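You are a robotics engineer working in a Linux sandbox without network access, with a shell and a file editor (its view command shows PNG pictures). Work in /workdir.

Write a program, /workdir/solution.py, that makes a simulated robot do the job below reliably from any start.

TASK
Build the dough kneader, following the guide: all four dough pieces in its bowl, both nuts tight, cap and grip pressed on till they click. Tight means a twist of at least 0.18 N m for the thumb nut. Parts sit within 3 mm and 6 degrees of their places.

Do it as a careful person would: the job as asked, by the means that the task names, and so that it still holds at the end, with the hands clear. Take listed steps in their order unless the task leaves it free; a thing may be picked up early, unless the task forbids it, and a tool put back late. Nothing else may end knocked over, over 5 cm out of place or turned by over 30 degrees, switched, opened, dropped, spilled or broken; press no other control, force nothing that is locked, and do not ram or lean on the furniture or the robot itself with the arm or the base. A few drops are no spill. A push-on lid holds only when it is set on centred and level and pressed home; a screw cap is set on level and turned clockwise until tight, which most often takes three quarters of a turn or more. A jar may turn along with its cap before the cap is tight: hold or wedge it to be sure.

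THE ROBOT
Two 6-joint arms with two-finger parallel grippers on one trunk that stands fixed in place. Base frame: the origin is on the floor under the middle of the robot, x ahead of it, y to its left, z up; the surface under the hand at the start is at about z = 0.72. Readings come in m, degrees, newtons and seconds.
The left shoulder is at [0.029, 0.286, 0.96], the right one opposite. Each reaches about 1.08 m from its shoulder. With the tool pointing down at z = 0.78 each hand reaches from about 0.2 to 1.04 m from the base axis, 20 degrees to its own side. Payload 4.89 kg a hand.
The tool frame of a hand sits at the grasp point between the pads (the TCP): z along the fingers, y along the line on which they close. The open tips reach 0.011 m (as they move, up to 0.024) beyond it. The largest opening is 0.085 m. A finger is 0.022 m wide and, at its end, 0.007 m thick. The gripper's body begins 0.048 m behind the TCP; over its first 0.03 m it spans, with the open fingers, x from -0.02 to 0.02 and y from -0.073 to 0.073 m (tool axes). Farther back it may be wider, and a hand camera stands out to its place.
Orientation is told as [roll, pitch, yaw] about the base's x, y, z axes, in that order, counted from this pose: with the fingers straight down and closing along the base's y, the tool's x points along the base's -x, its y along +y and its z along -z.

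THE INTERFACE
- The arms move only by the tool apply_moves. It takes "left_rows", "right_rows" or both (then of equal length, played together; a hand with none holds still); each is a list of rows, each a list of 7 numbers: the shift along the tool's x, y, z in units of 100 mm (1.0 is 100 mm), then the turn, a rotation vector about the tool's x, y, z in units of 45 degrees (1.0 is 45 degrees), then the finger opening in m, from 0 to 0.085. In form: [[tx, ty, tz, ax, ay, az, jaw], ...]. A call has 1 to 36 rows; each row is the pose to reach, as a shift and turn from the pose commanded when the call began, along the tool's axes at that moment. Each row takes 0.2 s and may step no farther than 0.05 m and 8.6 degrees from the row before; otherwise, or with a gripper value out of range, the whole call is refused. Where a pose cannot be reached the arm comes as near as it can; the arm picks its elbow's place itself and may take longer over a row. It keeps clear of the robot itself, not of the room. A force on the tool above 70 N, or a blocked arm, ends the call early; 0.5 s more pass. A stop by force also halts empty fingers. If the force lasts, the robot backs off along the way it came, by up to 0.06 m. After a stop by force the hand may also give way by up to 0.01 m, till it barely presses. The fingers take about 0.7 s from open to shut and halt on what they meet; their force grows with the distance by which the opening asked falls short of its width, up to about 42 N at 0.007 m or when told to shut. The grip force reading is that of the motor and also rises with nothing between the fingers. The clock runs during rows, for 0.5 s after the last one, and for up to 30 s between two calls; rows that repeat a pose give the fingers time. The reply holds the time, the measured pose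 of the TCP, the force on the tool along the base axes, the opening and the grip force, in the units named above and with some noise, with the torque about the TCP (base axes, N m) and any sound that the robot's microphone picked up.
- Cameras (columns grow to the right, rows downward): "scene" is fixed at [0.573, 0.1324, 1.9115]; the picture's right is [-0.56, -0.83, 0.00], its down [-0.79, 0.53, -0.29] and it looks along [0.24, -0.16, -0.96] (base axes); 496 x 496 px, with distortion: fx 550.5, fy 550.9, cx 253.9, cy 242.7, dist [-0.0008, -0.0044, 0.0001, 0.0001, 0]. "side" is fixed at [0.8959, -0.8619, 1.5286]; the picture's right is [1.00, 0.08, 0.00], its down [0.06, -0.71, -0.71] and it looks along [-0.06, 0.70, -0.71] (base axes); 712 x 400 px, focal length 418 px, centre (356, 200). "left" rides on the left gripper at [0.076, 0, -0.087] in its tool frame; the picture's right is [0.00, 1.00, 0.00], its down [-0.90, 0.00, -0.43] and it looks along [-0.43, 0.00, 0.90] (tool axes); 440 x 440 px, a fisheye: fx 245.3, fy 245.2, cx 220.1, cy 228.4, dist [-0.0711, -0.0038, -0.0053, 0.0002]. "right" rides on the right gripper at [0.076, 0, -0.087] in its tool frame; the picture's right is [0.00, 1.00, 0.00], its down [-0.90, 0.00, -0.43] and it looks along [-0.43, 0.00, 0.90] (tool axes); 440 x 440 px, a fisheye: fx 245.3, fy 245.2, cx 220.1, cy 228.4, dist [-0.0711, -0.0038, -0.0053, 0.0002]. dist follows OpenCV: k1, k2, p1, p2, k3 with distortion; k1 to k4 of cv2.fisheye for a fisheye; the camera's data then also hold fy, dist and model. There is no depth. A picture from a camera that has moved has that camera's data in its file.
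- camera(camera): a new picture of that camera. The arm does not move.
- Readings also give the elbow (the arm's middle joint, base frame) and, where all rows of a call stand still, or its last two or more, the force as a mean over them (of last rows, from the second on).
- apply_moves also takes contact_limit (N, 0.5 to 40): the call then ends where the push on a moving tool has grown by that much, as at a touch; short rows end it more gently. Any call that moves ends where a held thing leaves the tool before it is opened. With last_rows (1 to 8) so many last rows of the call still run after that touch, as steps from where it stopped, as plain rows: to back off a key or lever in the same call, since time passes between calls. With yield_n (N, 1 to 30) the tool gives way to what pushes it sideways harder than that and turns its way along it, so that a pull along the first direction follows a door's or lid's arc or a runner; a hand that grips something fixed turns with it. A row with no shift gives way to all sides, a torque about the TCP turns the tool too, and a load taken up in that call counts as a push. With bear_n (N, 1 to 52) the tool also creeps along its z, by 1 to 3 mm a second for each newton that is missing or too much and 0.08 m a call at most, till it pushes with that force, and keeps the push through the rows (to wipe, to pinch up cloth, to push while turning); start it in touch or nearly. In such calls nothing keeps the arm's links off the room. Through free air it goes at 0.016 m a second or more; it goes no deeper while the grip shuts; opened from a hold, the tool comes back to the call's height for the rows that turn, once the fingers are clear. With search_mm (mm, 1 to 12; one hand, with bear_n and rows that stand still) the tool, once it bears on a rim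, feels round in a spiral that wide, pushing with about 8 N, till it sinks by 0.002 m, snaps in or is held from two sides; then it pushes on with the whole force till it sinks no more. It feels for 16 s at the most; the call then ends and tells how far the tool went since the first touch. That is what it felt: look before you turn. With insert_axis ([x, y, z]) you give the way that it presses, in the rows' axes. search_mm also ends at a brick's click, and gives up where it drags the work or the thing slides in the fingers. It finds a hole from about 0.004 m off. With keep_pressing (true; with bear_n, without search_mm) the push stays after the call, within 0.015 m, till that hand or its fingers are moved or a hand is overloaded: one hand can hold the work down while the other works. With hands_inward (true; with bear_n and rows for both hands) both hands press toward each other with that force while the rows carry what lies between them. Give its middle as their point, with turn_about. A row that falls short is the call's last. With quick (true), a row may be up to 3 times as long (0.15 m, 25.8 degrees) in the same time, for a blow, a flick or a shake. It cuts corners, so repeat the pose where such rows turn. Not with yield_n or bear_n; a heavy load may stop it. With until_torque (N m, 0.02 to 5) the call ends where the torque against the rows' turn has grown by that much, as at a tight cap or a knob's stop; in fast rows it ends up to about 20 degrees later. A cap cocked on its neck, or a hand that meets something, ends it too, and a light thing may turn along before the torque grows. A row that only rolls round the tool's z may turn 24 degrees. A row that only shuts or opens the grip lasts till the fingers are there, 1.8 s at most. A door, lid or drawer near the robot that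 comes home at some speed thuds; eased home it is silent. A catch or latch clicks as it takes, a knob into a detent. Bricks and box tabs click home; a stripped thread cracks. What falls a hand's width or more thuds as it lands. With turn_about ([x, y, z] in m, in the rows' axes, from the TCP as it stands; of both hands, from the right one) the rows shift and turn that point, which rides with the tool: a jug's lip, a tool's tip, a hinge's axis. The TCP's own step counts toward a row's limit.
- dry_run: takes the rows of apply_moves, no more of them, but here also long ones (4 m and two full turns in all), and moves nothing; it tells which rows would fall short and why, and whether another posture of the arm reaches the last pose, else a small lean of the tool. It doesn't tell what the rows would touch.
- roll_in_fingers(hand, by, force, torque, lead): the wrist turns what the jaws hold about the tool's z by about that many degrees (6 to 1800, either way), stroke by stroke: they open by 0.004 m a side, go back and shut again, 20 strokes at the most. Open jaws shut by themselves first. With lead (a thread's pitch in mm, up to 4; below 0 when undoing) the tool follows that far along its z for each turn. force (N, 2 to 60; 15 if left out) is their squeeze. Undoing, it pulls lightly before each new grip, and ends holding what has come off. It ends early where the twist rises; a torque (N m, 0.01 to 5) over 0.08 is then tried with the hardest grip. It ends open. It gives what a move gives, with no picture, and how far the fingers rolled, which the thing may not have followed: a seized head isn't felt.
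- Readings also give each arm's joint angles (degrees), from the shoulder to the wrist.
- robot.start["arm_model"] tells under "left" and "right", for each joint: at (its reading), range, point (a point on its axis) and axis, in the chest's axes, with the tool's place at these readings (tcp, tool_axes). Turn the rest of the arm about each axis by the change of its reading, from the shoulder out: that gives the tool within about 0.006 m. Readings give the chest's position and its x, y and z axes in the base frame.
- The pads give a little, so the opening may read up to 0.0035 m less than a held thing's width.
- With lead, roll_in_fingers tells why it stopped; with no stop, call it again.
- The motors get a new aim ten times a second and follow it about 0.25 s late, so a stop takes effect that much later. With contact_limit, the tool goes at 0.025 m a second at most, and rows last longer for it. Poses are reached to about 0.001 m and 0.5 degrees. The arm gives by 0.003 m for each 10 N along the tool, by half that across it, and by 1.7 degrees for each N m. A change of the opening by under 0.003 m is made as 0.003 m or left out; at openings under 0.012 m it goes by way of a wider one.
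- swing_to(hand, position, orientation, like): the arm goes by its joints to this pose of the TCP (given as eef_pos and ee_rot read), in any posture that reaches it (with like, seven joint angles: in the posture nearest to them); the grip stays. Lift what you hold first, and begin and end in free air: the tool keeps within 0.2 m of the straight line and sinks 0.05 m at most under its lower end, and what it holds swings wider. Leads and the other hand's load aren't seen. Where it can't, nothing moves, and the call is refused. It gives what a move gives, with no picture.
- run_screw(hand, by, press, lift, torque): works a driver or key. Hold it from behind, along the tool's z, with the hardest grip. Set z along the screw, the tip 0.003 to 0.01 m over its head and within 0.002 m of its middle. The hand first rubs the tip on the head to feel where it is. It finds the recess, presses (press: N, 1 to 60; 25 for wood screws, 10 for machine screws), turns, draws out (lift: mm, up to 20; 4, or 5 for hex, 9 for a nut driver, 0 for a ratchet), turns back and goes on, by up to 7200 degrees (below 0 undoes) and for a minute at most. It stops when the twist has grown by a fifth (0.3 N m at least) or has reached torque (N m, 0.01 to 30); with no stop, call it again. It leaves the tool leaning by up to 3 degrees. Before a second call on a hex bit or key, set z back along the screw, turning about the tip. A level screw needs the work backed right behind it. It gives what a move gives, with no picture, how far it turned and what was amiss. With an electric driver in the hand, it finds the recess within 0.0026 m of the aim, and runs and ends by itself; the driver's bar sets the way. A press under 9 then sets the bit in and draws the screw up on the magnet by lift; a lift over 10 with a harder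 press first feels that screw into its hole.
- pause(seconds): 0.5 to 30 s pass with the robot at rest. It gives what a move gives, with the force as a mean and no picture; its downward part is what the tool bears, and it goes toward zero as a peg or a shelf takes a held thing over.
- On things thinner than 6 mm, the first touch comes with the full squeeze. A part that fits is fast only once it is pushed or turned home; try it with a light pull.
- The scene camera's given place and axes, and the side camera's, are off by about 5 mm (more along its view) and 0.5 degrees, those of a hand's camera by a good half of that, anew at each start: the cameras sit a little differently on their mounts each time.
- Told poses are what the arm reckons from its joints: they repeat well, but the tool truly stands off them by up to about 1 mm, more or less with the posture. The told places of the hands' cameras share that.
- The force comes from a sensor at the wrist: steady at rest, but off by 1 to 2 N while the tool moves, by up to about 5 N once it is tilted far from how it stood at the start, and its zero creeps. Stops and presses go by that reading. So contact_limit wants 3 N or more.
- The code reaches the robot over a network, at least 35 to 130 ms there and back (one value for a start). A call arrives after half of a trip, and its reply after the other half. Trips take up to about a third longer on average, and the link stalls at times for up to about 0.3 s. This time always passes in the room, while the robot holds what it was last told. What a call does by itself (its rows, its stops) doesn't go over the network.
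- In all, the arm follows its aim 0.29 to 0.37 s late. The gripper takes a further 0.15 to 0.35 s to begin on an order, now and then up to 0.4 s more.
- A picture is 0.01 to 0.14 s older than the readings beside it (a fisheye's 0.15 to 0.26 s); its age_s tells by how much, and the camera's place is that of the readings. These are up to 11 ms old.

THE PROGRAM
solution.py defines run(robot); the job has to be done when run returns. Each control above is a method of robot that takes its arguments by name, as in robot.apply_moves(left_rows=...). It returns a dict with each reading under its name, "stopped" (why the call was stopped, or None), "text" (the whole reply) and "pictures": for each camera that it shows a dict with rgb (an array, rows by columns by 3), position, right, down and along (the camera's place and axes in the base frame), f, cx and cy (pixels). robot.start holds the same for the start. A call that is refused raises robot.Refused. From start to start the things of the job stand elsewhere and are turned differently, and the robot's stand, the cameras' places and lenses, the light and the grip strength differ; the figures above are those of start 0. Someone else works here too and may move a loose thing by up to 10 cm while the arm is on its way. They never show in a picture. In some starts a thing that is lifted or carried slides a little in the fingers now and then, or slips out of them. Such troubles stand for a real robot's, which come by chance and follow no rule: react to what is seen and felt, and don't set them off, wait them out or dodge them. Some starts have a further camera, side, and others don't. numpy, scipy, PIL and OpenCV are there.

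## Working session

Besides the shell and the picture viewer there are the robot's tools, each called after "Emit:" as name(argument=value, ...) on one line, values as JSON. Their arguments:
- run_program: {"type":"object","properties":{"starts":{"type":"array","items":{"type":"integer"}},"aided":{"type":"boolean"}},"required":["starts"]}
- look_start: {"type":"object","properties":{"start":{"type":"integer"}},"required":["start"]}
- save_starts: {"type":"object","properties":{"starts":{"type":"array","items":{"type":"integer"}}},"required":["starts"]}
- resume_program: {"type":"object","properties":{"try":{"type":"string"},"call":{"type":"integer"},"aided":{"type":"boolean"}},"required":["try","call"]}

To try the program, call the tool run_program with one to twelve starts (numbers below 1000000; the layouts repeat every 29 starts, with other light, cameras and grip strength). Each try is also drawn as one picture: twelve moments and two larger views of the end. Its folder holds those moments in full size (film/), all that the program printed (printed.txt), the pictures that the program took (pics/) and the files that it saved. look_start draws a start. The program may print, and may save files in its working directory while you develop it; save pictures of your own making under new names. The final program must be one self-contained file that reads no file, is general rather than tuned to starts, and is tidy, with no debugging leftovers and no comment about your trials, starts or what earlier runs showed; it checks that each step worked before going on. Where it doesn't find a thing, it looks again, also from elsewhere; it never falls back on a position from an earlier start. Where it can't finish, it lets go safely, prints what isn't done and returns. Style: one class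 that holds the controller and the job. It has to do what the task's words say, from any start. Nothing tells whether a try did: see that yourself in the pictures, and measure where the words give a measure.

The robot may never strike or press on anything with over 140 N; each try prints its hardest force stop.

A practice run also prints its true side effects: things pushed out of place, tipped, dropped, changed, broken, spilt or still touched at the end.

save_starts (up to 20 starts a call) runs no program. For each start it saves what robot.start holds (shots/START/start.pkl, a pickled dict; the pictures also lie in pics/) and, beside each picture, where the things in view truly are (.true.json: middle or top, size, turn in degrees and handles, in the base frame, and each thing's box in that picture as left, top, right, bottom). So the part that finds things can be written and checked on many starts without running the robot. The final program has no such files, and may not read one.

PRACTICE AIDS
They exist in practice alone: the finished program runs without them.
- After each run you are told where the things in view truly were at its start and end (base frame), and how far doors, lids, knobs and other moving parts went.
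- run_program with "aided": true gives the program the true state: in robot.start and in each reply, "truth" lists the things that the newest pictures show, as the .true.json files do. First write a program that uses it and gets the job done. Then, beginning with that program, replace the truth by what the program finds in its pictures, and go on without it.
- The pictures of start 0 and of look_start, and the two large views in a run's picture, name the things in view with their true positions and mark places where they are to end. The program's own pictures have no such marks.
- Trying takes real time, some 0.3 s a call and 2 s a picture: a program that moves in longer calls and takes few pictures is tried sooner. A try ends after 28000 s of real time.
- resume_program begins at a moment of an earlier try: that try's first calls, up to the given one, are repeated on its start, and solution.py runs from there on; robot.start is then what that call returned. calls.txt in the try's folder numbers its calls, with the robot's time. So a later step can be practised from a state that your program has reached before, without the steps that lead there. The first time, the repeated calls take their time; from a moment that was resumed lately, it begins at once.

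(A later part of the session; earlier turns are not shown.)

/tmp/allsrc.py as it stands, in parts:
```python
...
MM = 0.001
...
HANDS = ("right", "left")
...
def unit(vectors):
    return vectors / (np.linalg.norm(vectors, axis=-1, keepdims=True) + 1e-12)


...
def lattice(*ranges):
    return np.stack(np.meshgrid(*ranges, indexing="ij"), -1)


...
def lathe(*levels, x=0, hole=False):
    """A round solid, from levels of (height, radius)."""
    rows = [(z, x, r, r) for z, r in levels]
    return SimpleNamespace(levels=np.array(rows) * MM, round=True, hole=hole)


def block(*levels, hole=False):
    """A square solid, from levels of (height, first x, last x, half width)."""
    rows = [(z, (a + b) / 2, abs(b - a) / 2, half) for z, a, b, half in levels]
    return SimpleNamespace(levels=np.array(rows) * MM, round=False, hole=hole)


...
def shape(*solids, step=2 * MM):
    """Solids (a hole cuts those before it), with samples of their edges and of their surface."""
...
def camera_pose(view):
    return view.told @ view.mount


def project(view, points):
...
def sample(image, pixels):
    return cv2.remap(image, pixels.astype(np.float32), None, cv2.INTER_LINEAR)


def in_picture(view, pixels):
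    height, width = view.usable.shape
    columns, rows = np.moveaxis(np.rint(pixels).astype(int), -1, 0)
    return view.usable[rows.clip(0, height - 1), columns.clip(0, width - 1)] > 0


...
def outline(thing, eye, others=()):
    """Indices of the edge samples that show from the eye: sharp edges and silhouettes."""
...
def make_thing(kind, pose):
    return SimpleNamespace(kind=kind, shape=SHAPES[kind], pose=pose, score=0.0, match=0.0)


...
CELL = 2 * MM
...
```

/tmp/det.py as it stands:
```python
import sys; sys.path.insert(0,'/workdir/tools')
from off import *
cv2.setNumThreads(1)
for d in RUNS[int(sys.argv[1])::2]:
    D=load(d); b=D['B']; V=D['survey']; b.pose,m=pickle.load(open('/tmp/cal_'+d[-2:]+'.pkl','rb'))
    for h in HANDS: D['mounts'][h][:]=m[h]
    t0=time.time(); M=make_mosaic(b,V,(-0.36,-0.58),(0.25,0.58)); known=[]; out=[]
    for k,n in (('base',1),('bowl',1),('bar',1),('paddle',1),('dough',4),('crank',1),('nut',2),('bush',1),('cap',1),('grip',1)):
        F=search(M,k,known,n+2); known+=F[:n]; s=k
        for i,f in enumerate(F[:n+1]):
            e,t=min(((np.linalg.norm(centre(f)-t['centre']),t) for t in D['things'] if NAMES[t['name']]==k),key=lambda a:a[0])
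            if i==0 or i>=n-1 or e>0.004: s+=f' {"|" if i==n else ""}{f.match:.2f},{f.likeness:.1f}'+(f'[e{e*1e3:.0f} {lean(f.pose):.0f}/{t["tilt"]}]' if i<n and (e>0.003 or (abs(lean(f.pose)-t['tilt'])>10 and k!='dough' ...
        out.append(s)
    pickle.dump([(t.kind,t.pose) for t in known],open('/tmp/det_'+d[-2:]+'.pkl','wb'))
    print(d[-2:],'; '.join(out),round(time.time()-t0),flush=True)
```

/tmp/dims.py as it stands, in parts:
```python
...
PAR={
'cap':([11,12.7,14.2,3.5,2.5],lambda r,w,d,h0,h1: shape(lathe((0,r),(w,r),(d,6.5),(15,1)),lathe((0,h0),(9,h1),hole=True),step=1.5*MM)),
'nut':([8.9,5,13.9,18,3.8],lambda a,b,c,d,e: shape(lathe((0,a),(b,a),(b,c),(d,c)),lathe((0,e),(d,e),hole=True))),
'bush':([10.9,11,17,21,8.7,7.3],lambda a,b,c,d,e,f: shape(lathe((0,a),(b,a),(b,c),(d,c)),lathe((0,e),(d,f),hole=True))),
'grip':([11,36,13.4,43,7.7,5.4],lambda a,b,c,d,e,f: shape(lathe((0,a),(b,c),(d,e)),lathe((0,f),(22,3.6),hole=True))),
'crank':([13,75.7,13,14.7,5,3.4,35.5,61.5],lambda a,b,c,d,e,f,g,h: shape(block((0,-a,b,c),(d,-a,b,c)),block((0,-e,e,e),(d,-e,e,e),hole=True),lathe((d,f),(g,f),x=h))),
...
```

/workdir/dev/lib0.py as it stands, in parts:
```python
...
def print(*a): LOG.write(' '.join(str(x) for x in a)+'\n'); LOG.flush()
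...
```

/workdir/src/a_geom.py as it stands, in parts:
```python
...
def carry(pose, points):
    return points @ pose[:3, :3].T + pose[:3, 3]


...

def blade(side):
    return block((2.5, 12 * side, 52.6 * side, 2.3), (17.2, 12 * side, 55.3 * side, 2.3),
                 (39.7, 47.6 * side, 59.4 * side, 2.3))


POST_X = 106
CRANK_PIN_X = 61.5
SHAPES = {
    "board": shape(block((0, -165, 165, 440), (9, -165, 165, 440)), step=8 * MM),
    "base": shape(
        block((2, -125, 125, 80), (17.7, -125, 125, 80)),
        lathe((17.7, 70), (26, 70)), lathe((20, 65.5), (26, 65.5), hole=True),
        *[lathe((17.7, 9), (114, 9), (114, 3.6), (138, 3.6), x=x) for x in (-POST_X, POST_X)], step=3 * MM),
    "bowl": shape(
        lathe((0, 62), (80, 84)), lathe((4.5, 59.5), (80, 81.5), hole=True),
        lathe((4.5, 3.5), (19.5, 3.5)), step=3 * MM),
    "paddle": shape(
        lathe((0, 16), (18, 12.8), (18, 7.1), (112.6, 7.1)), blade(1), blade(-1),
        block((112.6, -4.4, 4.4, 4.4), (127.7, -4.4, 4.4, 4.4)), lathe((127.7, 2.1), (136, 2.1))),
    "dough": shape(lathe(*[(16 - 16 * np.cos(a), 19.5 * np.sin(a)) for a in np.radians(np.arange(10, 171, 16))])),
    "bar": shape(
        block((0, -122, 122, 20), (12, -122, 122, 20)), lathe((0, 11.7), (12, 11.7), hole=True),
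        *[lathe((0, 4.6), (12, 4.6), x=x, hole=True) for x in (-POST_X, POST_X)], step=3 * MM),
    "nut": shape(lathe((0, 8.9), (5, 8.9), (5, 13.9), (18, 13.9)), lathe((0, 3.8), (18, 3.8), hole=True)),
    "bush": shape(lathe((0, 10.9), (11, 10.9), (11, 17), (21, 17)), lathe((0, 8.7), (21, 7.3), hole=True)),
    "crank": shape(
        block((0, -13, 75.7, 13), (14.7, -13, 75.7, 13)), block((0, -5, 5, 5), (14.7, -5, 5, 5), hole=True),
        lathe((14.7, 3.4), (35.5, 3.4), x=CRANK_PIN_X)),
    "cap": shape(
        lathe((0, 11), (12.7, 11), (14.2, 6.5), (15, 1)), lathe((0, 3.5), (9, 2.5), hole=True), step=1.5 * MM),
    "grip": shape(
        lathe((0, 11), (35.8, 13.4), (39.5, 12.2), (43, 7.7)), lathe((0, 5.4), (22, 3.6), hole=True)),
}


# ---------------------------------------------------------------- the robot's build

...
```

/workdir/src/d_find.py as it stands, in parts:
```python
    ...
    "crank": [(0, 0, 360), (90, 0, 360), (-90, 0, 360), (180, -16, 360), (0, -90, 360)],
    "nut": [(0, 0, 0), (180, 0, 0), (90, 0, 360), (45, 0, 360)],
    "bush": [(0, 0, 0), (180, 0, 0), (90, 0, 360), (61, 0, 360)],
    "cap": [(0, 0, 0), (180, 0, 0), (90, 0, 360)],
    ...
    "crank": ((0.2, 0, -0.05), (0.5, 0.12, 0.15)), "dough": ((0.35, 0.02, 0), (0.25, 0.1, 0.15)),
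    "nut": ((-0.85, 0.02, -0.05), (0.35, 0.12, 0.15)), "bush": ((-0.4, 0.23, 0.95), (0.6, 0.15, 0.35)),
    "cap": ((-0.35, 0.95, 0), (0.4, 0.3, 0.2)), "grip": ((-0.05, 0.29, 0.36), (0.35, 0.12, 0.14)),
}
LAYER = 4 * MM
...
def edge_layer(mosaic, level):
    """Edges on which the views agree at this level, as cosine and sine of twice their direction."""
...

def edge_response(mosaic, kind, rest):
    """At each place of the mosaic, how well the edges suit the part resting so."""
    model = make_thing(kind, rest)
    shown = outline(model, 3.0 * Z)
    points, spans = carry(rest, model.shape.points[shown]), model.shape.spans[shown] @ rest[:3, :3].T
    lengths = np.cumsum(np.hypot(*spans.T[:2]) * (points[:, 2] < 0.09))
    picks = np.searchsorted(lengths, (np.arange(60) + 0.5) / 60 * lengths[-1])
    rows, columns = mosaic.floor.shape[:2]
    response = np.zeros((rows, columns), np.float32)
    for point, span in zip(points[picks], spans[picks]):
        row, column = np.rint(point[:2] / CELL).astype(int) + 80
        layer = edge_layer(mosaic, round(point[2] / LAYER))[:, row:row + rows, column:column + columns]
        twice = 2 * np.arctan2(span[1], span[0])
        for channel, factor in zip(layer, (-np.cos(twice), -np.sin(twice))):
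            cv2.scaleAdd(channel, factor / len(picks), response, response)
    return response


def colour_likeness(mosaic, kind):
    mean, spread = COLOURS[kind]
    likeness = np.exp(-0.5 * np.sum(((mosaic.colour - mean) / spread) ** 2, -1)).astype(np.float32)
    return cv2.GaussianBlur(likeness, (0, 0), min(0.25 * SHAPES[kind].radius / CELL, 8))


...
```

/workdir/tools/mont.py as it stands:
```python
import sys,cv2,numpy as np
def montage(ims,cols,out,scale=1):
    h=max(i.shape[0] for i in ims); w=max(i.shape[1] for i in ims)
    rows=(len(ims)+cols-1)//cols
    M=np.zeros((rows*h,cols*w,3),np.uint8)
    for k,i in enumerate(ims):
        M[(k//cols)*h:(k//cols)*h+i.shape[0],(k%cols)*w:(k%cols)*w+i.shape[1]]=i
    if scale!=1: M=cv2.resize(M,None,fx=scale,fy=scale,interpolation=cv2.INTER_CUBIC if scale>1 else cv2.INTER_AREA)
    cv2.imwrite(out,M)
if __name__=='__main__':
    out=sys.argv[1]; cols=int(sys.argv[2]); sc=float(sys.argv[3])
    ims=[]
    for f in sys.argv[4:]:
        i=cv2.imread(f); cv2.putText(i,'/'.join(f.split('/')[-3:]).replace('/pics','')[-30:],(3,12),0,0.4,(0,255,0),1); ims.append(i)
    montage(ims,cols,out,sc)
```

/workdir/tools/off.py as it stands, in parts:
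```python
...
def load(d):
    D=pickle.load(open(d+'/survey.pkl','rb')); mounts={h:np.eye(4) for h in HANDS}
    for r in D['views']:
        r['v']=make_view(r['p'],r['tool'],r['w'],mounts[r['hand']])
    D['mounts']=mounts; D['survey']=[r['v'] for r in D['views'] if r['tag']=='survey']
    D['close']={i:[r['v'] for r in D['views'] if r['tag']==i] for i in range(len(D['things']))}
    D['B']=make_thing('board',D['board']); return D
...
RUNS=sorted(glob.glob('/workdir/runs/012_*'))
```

View /workdir/v/m.png

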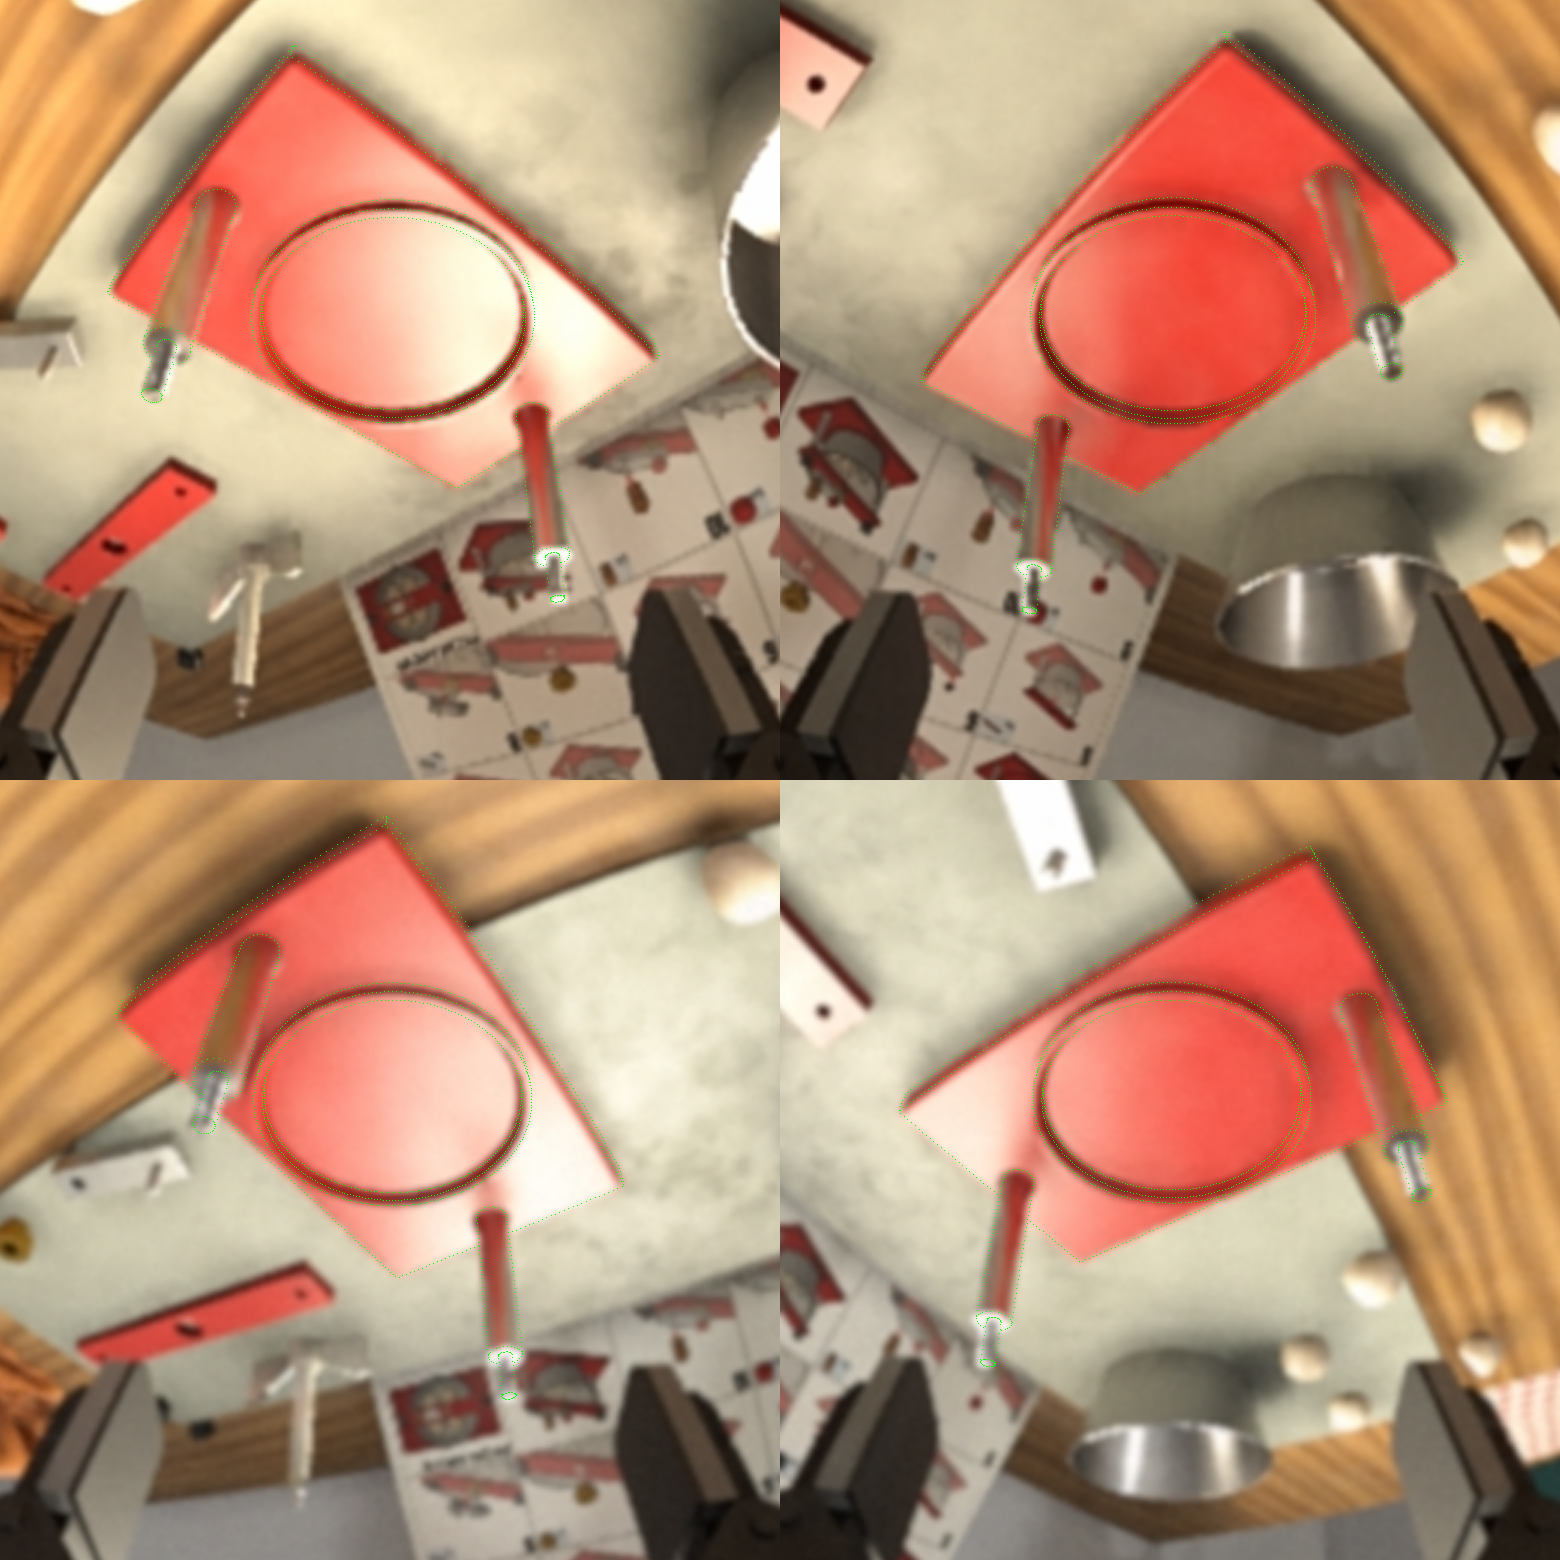

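```bash
cd /workdir && python3 - <<'E'
s=open('/tmp/dims.py').read()
s=s.replace("}\nkinds","""'base':([6,124.4,79.4,18.5,0.8,69.5,26,67,69,9,3.6,106],lambda a,b,c,d,ch,e,f,g,h,i,k,m: shape(block((a,-b,b,c),(d,-b+ch,b-ch,c-ch)),lathe((d,e),(f,h)),lathe((d,g),(f,h-0.01),hole=True),*[lathe((d,i),(114,i),(114,k),(138,k),x=x) for x in (-m,m)],step=3*MM)),
'base2':([6,124.4,79.4,18.5,0.8,69.5,26,67,69,9,3.6,106,68],lambda a,b,c,d,ch,e,f,g,h,i,k,m,h2: shape(block((a,-b,b,c),(d,-b+ch,b-ch,c-ch)),lathe((d,e),(f,h)),lathe((d,g),(f,h2-1.5),hole=True),*[lathe((d,i),(114,i),(114,k),(138,k),x=x) for x in (-m,m)],step=3*MM)),
}
if sys.argv[2:]: PAR['base']=PAR['base2']
kinds""")
open('/tmp/dims.py','w').write(s)
E
export OMP_NUM_THREADS=1 OPENBLAS_NUM_THREADS=1; python3 /tmp/dims.py base > /tmp/o1 & python3 /tmp/dims.py base 2; wait; cat /tmp/o1
```

```text
base 0.521 0.568 [6, 124.4, 79.4, 18.5, 0.8, 69.5, 26, 67, 69, 9, 3.6, 106, 68] -> [6, 123.8, 79.4, 17.9, 0.8, 69.5, 25.7, 64.6, 68.4, 8.7, 3.0, 106, 69.5]
base 0.534 0.562 [6, 124.4, 79.4, 18.5, 0.8, 69.5, 26, 67, 69, 9, 3.6, 106] -> [6, 123.8, 79.4, 17.9, 0.2, 69.5, 25.7, 64.9, 69.6, 9, 3.0, 106]
```

```bash
cd /workdir && python3 - <<'E'
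s=open('src/a_geom.py').read()
a=s.index('def blade(side)'); b=s.index('# ---------------------------------------------------------------- the robot')
s=s[:a]+'''def blade(side):
    return block((2.5, 12 * side, 52.6 * side, 2.5), (17.2, 12 * side, 55.3 * side, 2.5),
                 (39.7, 47.6 * side, 59.4 * side, 2.5))


POST_X = 106
CRANK_PIN_X = 61
SHAPES = {
    "board": shape(block((0, -165, 165, 440), (9, -165, 165, 440)), step=8 * MM),
    "base": shape(
        block((0, -100, 100, 55), (6, -100, 100, 55)), block((6, -123.8, 123.8, 79.4), (17.9, -123.3, 123.3, 78.9)),
        lathe((17.9, 69.5), (25.7, 68.8)), lathe((17.9, 64.7), (25.7, 68), hole=True),
        *[lathe((17.9, 8.9), (114, 8.9), (114, 3.2), (138, 3.2), x=x) for x in (-POST_X, POST_X)], step=3 * MM),
    "bowl": shape(
        lathe((0, 62), (80, 84.7)), lathe((3.5, 59.5), (80, 82), hole=True), lathe((3.5, 3), (19.5, 3)), step=3 * MM),
    "paddle": shape(
        lathe((0, 16), (18, 12.8), (18, 7.1), (113, 7.1)), blade(1), blade(-1),
        block((113, -4.4, 4.4, 4.4), (126, -4.4, 4.4, 4.4)), lathe((126, 2.1), (135.6, 2.1))),
    "dough": shape(lathe(*[(16 - 16 * np.cos(a), 19.5 * np.sin(a)) for a in np.radians(np.arange(10, 171, 16))])),
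    "bar": shape(
        block((0, -122, 122, 20), (11.7, -122, 122, 20)), lathe((0, 11.7), (11.7, 11.7), hole=True),
        *[lathe((0, 4.4), (11.7, 4.4), x=x, hole=True) for x in (-POST_X, POST_X)], step=3 * MM),
    "nut": shape(lathe((0, 8.9), (5, 8.9), (5, 13.9), (18, 13.9)), lathe((0, 3.8), (18, 3.8), hole=True)),
    "bush": shape(lathe((0, 10.5), (11, 10.5), (11, 17), (21, 17)), lathe((0, 8.2), (21, 7.3), hole=True)),
    "crank": shape(
        block((0, -14, 75, 13), (14.1, -14, 75, 13)), block((0, -4.7, 4.7, 4.7), (14.1, -4.7, 4.7, 4.7), hole=True),
        lathe((14.1, 3.4), (35.2, 3.4), x=CRANK_PIN_X)),
    "cap": shape(
        lathe((0, 11), (11.7, 11), (14.2, 6.5), (15, 1)), lathe((0, 3.8), (9, 2.5), hole=True), step=1.5 * MM),
    "grip": shape(lathe((0, 10.8), (36, 13.4), (43.2, 7.7)), lathe((0, 5.6), (22, 3.6), hole=True)),
}


'''+s[b:]
open('src/a_geom.py','w').write(s)

s=open('src/d_find.py').read()
a=s.index('def edge_response'); b=s.index('def colour_likeness')
s=s[:a]+'''def edge_response(mosaic, kind, rest):
    """At each place of the mosaic, how well the edges suit the part resting so, on all of its sides."""
    model = make_thing(kind, rest)
    shown = outline(model, 3.0 * Z)
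    points, spans = carry(rest, model.shape.points[shown]), model.shape.spans[shown] @ rest[:3, :3].T
    order = np.argsort(np.arctan2(points[:, 1], points[:, 0]))
    lengths = np.cumsum((np.hypot(*spans.T[:2]) * (points[:, 2] < 0.09))[order])
    sectors = order[np.searchsorted(lengths, (np.arange(60) + 0.5) / 60 * lengths[-1])].reshape(6, -1)
    rows, columns = mosaic.floor.shape[:2]
    responses = np.zeros((len(sectors), rows, columns), np.float32)
    for picks, response in zip(sectors, responses):
        for point, span in zip(points[picks], spans[picks]):
            row, column = np.rint(point[:2] / CELL).astype(int) + 80
            layer = edge_layer(mosaic, round(point[2] / LAYER))[:, row:row + rows, column:column + columns]
            twice = 2 * np.arctan2(span[1], span[0])
            for channel, factor in zip(layer, (-np.cos(twice), -np.sin(twice))):
                cv2.scaleAdd(channel, factor / len(picks), response, response)
    return (responses.mean(0) + responses.min(0)) / 2


'''+s[b:]
s=s.replace('"nut": ((-0.85, 0.02, -0.05), (0.35, 0.12, 0.15))','"nut": ((-1.05, 0.02, -0.07), (0.35, 0.12, 0.15))')
s=s.replace('"grip": ((-0.05, 0.29, 0.36), (0.35, 0.12, 0.14))','"grip": ((0, 0.23, 0.33), (0.35, 0.15, 0.16))')
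s=s.replace('(45, 0, 360)','(48, 0, 360)').replace('(61, 0, 360)','(60, 0, 360)')
open('src/d_find.py','w').write(s)
E
export OMP_NUM_THREADS=1 OPENBLAS_NUM_THREADS=1; python3 /tmp/det.py 0 > /tmp/o1 & python3 /tmp/det.py 1; wait; cat /tmp/o1
```

```text
30 base 0.51,0.8 |0.24,0.8; bowl 0.57,0.9 |0.30,0.9; bar 0.69,0.6 |0.46,0.8; paddle 0.56,0.8 |0.19,0.6; dough 0.63,0.5[e4 4/116] 0.62,0.5 |0.41,0.2; crank 0.56,0.8 |0.34,0.6; nut 0.40,0.8[e6 37/0] 0.46,0.5[e5 29/0] |0.33,0.3; bush 0.49,0.8 |0.29,0.2; cap 0.64,0.8 |0.77,0.1; grip 0.56,0.6 |0.29,0.9 24
34 base 0.53,0.9 |0.22,1.0; bowl 0.50,0.9 |0.14,0.9; bar 0.75,0.6 |0.53,0.7; paddle 0.55,0.8 |0.19,0.5; dough 0.58,0.6 0.36,0.6 |0.31,0.5; crank 0.54,0.8 |0.31,0.6; nut 0.53,0.7 0.33,0.8[e3 54/90] |0.30,0.6; bush 0.27,0.5[e7 63/60] |0.28,0.2; cap 0.72,0.8 |0.74,0.0; grip 0.50,0.6 |0.24,0.8 24
38 base 0.49,0.9 |0.26,1.0; bowl 0.55,1.0 |0.20,0.9; bar 0.68,0.6 |0.42,0.4; paddle 0.47,0.9 |0.19,0.6; dough 0.57,0.8 0.53,0.7 |0.38,0.5; crank 0.55,0.8 |0.28,0.8; nut 0.58,0.9 0.38,0.9[e5 42/0] |0.27,0.7; bush 0.57,0.7 |0.35,0.1; cap 0.62,0.8 |0.47,0.5; grip 0.48,0.7 |0.24,0.9 22
43 base 0.51,0.9 |0.25,0.9; bowl 0.59,0.9 |0.27,0.9; bar 0.70,0.6 |0.44,0.8; paddle 0.55,0.9 |0.18,0.5; dough 0.59,0.9 0.50,0.8 |0.40,0.2; crank 0.62,0.8 |0.34,0.6; nut 0.67,0.7 0.37,0.5[e4 36/0] |0.28,0.4; bush 0.28,0.4[e5 166/60] |0.30,0.2; cap 0.66,0.6 |0.49,0.5; grip 0.43,0.7 |0.22,0.8 21
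52 base 0.56,0.9 |0.28,0.9; bowl 0.64,0.9 |0.28,0.9; bar 0.71,0.6 |0.50,0.7; paddle 0.54,0.9 |0.18,0.6; dough 0.60,0.9 0.50,0.6 |0.38,0.6; crank 0.65,0.9 |0.43,0.8; nut 0.67,0.9 0.27,0.9[e3 46/52] |0.44,0.3; bush 0.71,0.8 |0.27,0.2; cap 0.66,0.9 |0.44,0.4; grip 0.46,0.9 |0.22,0.8 24
55 base 0.51,0.9 |0.26,0.9; bowl 0.59,0.9 |0.28,0.9; bar 0.72,0.6 |0.42,0.4; paddle 0.60,0.9 |0.20,0.6; dough 0.58,0.8 0.58,0.7 |0.37,0.4; crank 0.58,0.7[e3 6/11] |0.29,0.6; nut 0.46,0.8[e2 48/0] 0.33,0.9 |0.41,0.3; bush 0.66,0.8[e4 1/0] |0.28,0.2; cap 0.66,0.7[e4 180/180] |0.78,0.0; grip 0.52,0.7 |0.28,0.7 22
29 base 0.52,0.9 |0.29,0.9; bowl 0.56,0.9 |0.13,0.9; bar 0.74,0.5 |0.53,0.6; paddle 0.55,0.9 |0.23,0.6; dough 0.62,0.8 0.48,0.7 |0.29,0.4; crank 0.68,0.9 |0.30,0.6; nut 0.46,0.8[e5 41/0] 0.43,0.5[e4 52/0] |0.42,0.3; bush 0.68,0.7 |0.24,0.3; cap 0.74,0.8 |0.32,0.5; grip 0.56,0.6 |0.20,0.6 23
31 base 0.57,1.0 |0.27,1.0; bowl 0.62,0.9 |0.38,0.9; bar 0.72,0.6 |0.51,0.7; paddle 0.55,0.9 |0.19,0.9; dough 0.61,0.8 0.51,0.7 |0.41,0.2; crank 0.69,0.7 |0.40,0.6; nut 0.74,0.7 0.46,0.7[e4 44/90] |0.33,0.4; bush 0.69,0.8 |0.29,0.2; cap 0.68,0.9 |0.46,0.6; grip 0.50,0.7 |0.27,0.7 23
36 base 0.58,0.9 |0.34,0.9; bowl 0.61,0.9 |0.15,0.9; bar 0.70,0.6 |0.42,0.8; paddle 0.52,0.9 |0.23,0.8; dough 0.64,0.8 0.54,0.7 |0.39,0.3; crank 0.67,0.7 |0.54,0.6; nut 0.71,0.7 0.63,0.6 |0.39,0.3; bush 0.57,0.3 |0.32,0.2; cap 0.67,0.8 |0.46,0.5; grip 0.52,0.8 |0.26,0.7 22
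40 base 0.50,0.9 |0.26,0.8; bowl 0.62,1.0 |0.21,1.0; bar 0.70,0.6 |0.34,0.4; paddle 0.56,0.9 |0.18,0.5; dough 0.63,0.9[e5 2/163] 0.49,0.8 |0.40,0.4; crank 0.56,0.8 |0.29,0.7; nut 0.68,0.8 0.42,0.7[e3 52/0] |0.38,0.3; bush 0.49,0.6 |0.28,0.2; cap 0.67,0.8 |0.51,0.4; grip 0.57,0.8 |0.29,0.8 22
44 base 0.46,0.9 |0.32,1.0; bowl 0.50,0.9 |0.17,0.9; bar 0.68,0.6 |0.46,0.7; paddle 0.45,0.8 |0.20,0.5; dough 0.60,0.8 0.49,0.5 |0.37,0.5; crank 0.44,0.9[e3 3/0] |0.31,0.6; nut 0.44,0.7[e3 44/0] 0.33,0.7[e5 51/48] |0.27,0.5; bush 0.57,0.7 |0.29,0.2; cap 0.56,0.8 |0.46,0.4; grip 0.50,0.7 |0.29,0.7 23
53 base 0.55,0.9 |0.28,0.9; bowl 0.64,1.0 |0.27,1.0; bar 0.71,0.6 |0.45,0.7; paddle 0.54,0.9 |0.23,0.9; dough 0.61,0.9 0.54,0.7 |0.34,0.3; crank 0.64,0.9 |0.38,0.7; nut 0.63,0.9 0.45,0.9[e3 49/0] |0.30,0.3; bush 0.58,0.4 |0.30,0.2; cap 0.64,0.9 |0.48,0.5; grip 0.50,0.8 |0.24,0.8 22
```

```bash
cd /workdir && cat > /tmp/t5.py <<'E'
import sys; sys.path.insert(0,'/workdir/tools')
from off import *
for s in range(29):
    T={}
    for f in sorted(glob.glob(f'shots/{s}/pics/*.true.json')):
        J=json.load(open(f)); J=J if isinstance(J,list) else J.get('things',J)
        for t in J: T.setdefault((t['name'],tuple(np.round(t.get('centre',[0,0,0]),2))),t)
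    g=lambda n:[t for k,t in T.items() if k[0]==n]
    print(s,'base',[(np.round(t['centre'][:2],2).tolist(),t['yaw']) for t in g('kneader base')],'nuts',[(np.round(t['centre'][:2],2).tolist(),t['tilt']) for t in g('thumb nut')],*[(n[-5:],np.round(t['centre'][:2],2).tolist(),t['tilt']) for n in('brass bush','red cap','wooden grip') for t in g(n)])
ims=[]
for d in RUNS[:6]:
    D=load(d); _,m,P=pickle.load(open('/tmp/cal2_'+d[-2:]+'.pkl','rb'))
    for h in HANDS: D['mounts'][h][:]=m[h]
    p=P[0][1]; row=[]
    for side in (-1,1):
        pts=carry(p,lattice(np.linspace(20,4,32)*MM,np.linspace(-125,125,500)*MM*-side,[side*79.4*MM])[:,:,0][...,[1,2,0]])
        V=[r['v'] for r in D['views'] if in_picture(r['v'],project(r['v'],pts)).mean()>0.9]
        def q(v):
            w=camera_pose(v)[:3,3]-pts[16,250]; return (unit(w)@p[:3,1]*side)/np.linalg.norm(w)
        V.sort(key=lambda v:-q(v)); row.append(np.vstack([sample(v.image,project(v,pts)) for v in V[:2]]))
    ims.append(np.pad(np.hstack(row),((0,6),(0,0),(0,0))))
cv2.imwrite('v/m.png',np.vstack(ims)[...,::-1].clip(0,255))
E
python3 /tmp/t5.py
```

```text
0 base [([0.75, -0.06], -19.0)] nuts [([1.06, -0.38], 0), ([1.07, -0.48], 0)] (' bush', [0.73, -0.48], 0) ('d cap', [0.82, -0.39], 0) (' grip', [0.88, 0.38], 86)
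1 base [([0.55, -0.55], -135.0)] nuts [([0.49, -0.83], 0), ([0.35, -0.96], 0)] (' bush', [0.11, -0.75], 60) ('d cap', [0.12, -0.84], 0) (' grip', [0.83, -0.22], 85)
2 base [([0.76, -0.18], 14.0)] nuts [([0.92, -0.54], 0), ([1.01, -0.41], 90)] (' bush', [0.58, -0.44], 0) ('d cap', [0.72, -0.58], 0) (' grip', [0.87, 0.28], 85)
3 base [([0.82, -0.1], -90.0)] nuts [([0.98, -0.4], 0), ([0.96, -0.54], 0)] (' bush', [0.69, -0.52], 0) ('d cap', [0.6, -0.58], 0) (' grip', [0.81, 0.3], 86)
4 base [([0.75, -0.1], 92.0)] nuts [([1.01, -0.39], 90), ([0.98, -0.51], 0)] (' bush', [0.68, -0.4], 0) ('d cap', [0.59, -0.5], 0) (' grip', [0.83, 0.26], 86)
5 base [([0.82, -0.12], -176.0)] nuts [([0.99, -0.6], 50), ([0.92, -0.61], 90)] (' bush', [0.64, -0.46], 60) ('d cap', [0.73, -0.51], 0) (' grip', [0.91, 0.23], 86)
6 base [([0.77, -0.1], -90.0)] nuts [([0.94, -0.43], 0), ([0.89, -0.53], 0)] (' bush', [0.63, -0.43], 0) ('d cap', [0.65, -0.38], 0) (' grip', [0.81, 0.32], 86)
7 base [([0.8, -0.16], -6.0)] nuts [([1.0, -0.48], 0), ([0.93, -0.58], 0)] (' bush', [0.67, -0.64], 180) ('d cap', [0.71, -0.64], 0) (' grip', [0.85, 0.27], 86)
8 base [([0.82, -0.1], -90.0)] nuts [([0.97, -0.46], 0), ([0.98, -0.35], 0)] (' bush', [0.71, -0.54], 0) ('d cap', [0.58, -0.58], 0) (' grip', [0.9, 0.31], 86)
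9 base [([0.87, -0.05], -90.0)] nuts [([1.02, -0.43], 0), ([1.01, -0.48], 0)] (' bush', [0.71, -0.54], 0) ('d cap', [0.73, -0.41], 0) (' grip', [0.93, 0.44], 85)
10 base [([0.55, -0.55], -135.0)] nuts [([0.39, -0.88], 0), ([0.33, -0.95], 0)] (' bush', [0.24, -0.65], 0) ('d cap', [0.15, -0.75], 0) (' grip', [0.88, -0.3], 86)
11 base [([0.82, -0.05], -90.0)] nuts [([0.97, -0.39], 0), ([0.92, -0.45], 0)] (' bush', [0.74, -0.5], 60) ('d cap', [0.68, -0.41], 0) (' grip', [0.76, 0.45], 85)
12 base [([0.76, -0.15], -91.0)] nuts [([0.91, -0.47], 0), ([0.93, -0.41], 0)] (' bush', [0.53, -0.46], 0) ('d cap', [0.64, -0.57], 0) (' grip', [0.85, 0.26], 86)
13 base [([0.85, -0.07], 1.0)] nuts [([0.98, -0.51], 0), ([1.01, -0.45], 0)] (' bush', [0.73, -0.4], 0) ('d cap', [0.63, -0.47], 0) (' grip', [0.96, 0.33], 86)
14 base [([0.72, -0.18], -5.0)] nuts [([1.08, -0.53], 0), ([1.08, -0.47], 0)] (' bush', [0.74, -0.53], 60) ('d cap', [0.77, -0.63], 180) (' grip', [0.93, 0.34], 85)
15 base [([0.72, -0.13], -176.0)] nuts [([1.0, -0.51], 48), ([0.93, -0.52], 0)] (' bush', [0.69, -0.42], 0) ('d cap', [0.68, -0.59], 0) (' grip', [0.68, 0.33], 85)
16 base [([0.73, -0.07], 0.0)] nuts [([1.06, -0.35], 0), ([1.04, -0.4], 0)] (' bush', [0.7, -0.41], 0) ('d cap', [0.82, -0.4], 0) (' grip', [0.98, 0.39], 86)
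17 base [([0.74, -0.06], 3.0)] nuts [([1.05, -0.46], 0), ([1.07, -0.41], 0)] (' bush', [0.76, -0.54], 0) ('d cap', [0.76, -0.45], 0) (' grip', [0.77, 0.38], 86)
18 base [([0.76, -0.14], -17.0)] nuts [([0.97, -0.42], 0), ([1.03, -0.44], 0)] (' bush', [0.64, -0.46], 0) ('d cap', [0.75, -0.52], 0) (' grip', [0.75, 0.35], 86)
19 base [([0.78, -0.05], -28.0)] nuts [([0.97, -0.3], 0), ([0.97, -0.46], 0)] (' bush', [0.6, -0.36], 0) ('d cap', [0.58, -0.5], 0) (' grip', [0.84, 0.32], 86)
20 base [([0.82, -0.1], -90.0)] nuts [([0.98, -0.5], 0), ([1.01, -0.36], 90)] (' bush', [0.59, -0.45], 0) ('d cap', [0.64, -0.6], 0) (' grip', [0.78, 0.33], 86)
21 base [([0.72, -0.07], -11.0)] nuts [([1.01, -0.35], 90), ([1.01, -0.49], 90)] (' bush', [0.58, -0.38], 0) ('d cap', [0.71, -0.54], 0) (' grip', [0.84, 0.27], 85)
22 base [([0.77, -0.11], -89.0)] nuts [([0.92, -0.38], 0), ([0.88, -0.53], 0)] (' bush', [0.63, -0.44], 0) ('d cap', [0.68, -0.4], 0) (' grip', [0.82, 0.39], 85)
23 base [([0.82, -0.15], -90.0)] nuts [([1.0, -0.52], 52), ([0.97, -0.57], 0)] (' bush', [0.69, -0.49], 0) ('d cap', [0.69, -0.62], 0) (' grip', [0.87, 0.29], 86)
24 base [([0.82, -0.05], -90.0)] nuts [([0.98, -0.48], 0), ([0.98, -0.44], 0)] (' bush', [0.61, -0.35], 180) ('d cap', [0.68, -0.49], 0) (' grip', [0.65, 0.43], 87)
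25 base [([0.82, -0.05], -90.0)] nuts [([0.97, -0.34], 0), ([0.96, -0.46], 0)] (' bush', [0.66, -0.41], 0) ('d cap', [0.73, -0.52], 0) (' grip', [0.84, 0.34], 86)
26 base [([0.87, -0.1], -90.0)] nuts [([1.05, -0.44], 47), ([1.03, -0.52], 0)] (' bush', [0.64, -0.47], 0) ('d cap', [0.79, -0.58], 180) (' grip', [0.88, 0.32], 86)
27 base [([0.82, -0.1], -90.0)] nuts [([0.97, -0.46], 0), ([1.01, -0.53], 90)] (' bush', [0.69, -0.44], 0) ('d cap', [0.74, -0.57], 0) (' grip', [0.8, 0.29], 86)
28 base [([0.75, -0.08], -165.0)] nuts [([1.01, -0.41], 0), ([1.07, -0.46], 0)] (' bush', [0.8, -0.52], 0) ('d cap', [0.78, -0.39], 0) (' grip', [0.92, 0.38], 85)[ WARN:0@10.985] global loadsave.cpp:1063 imwrite_ Unsupported depth image for selected encoder is fallbacked to CV_8U.
```

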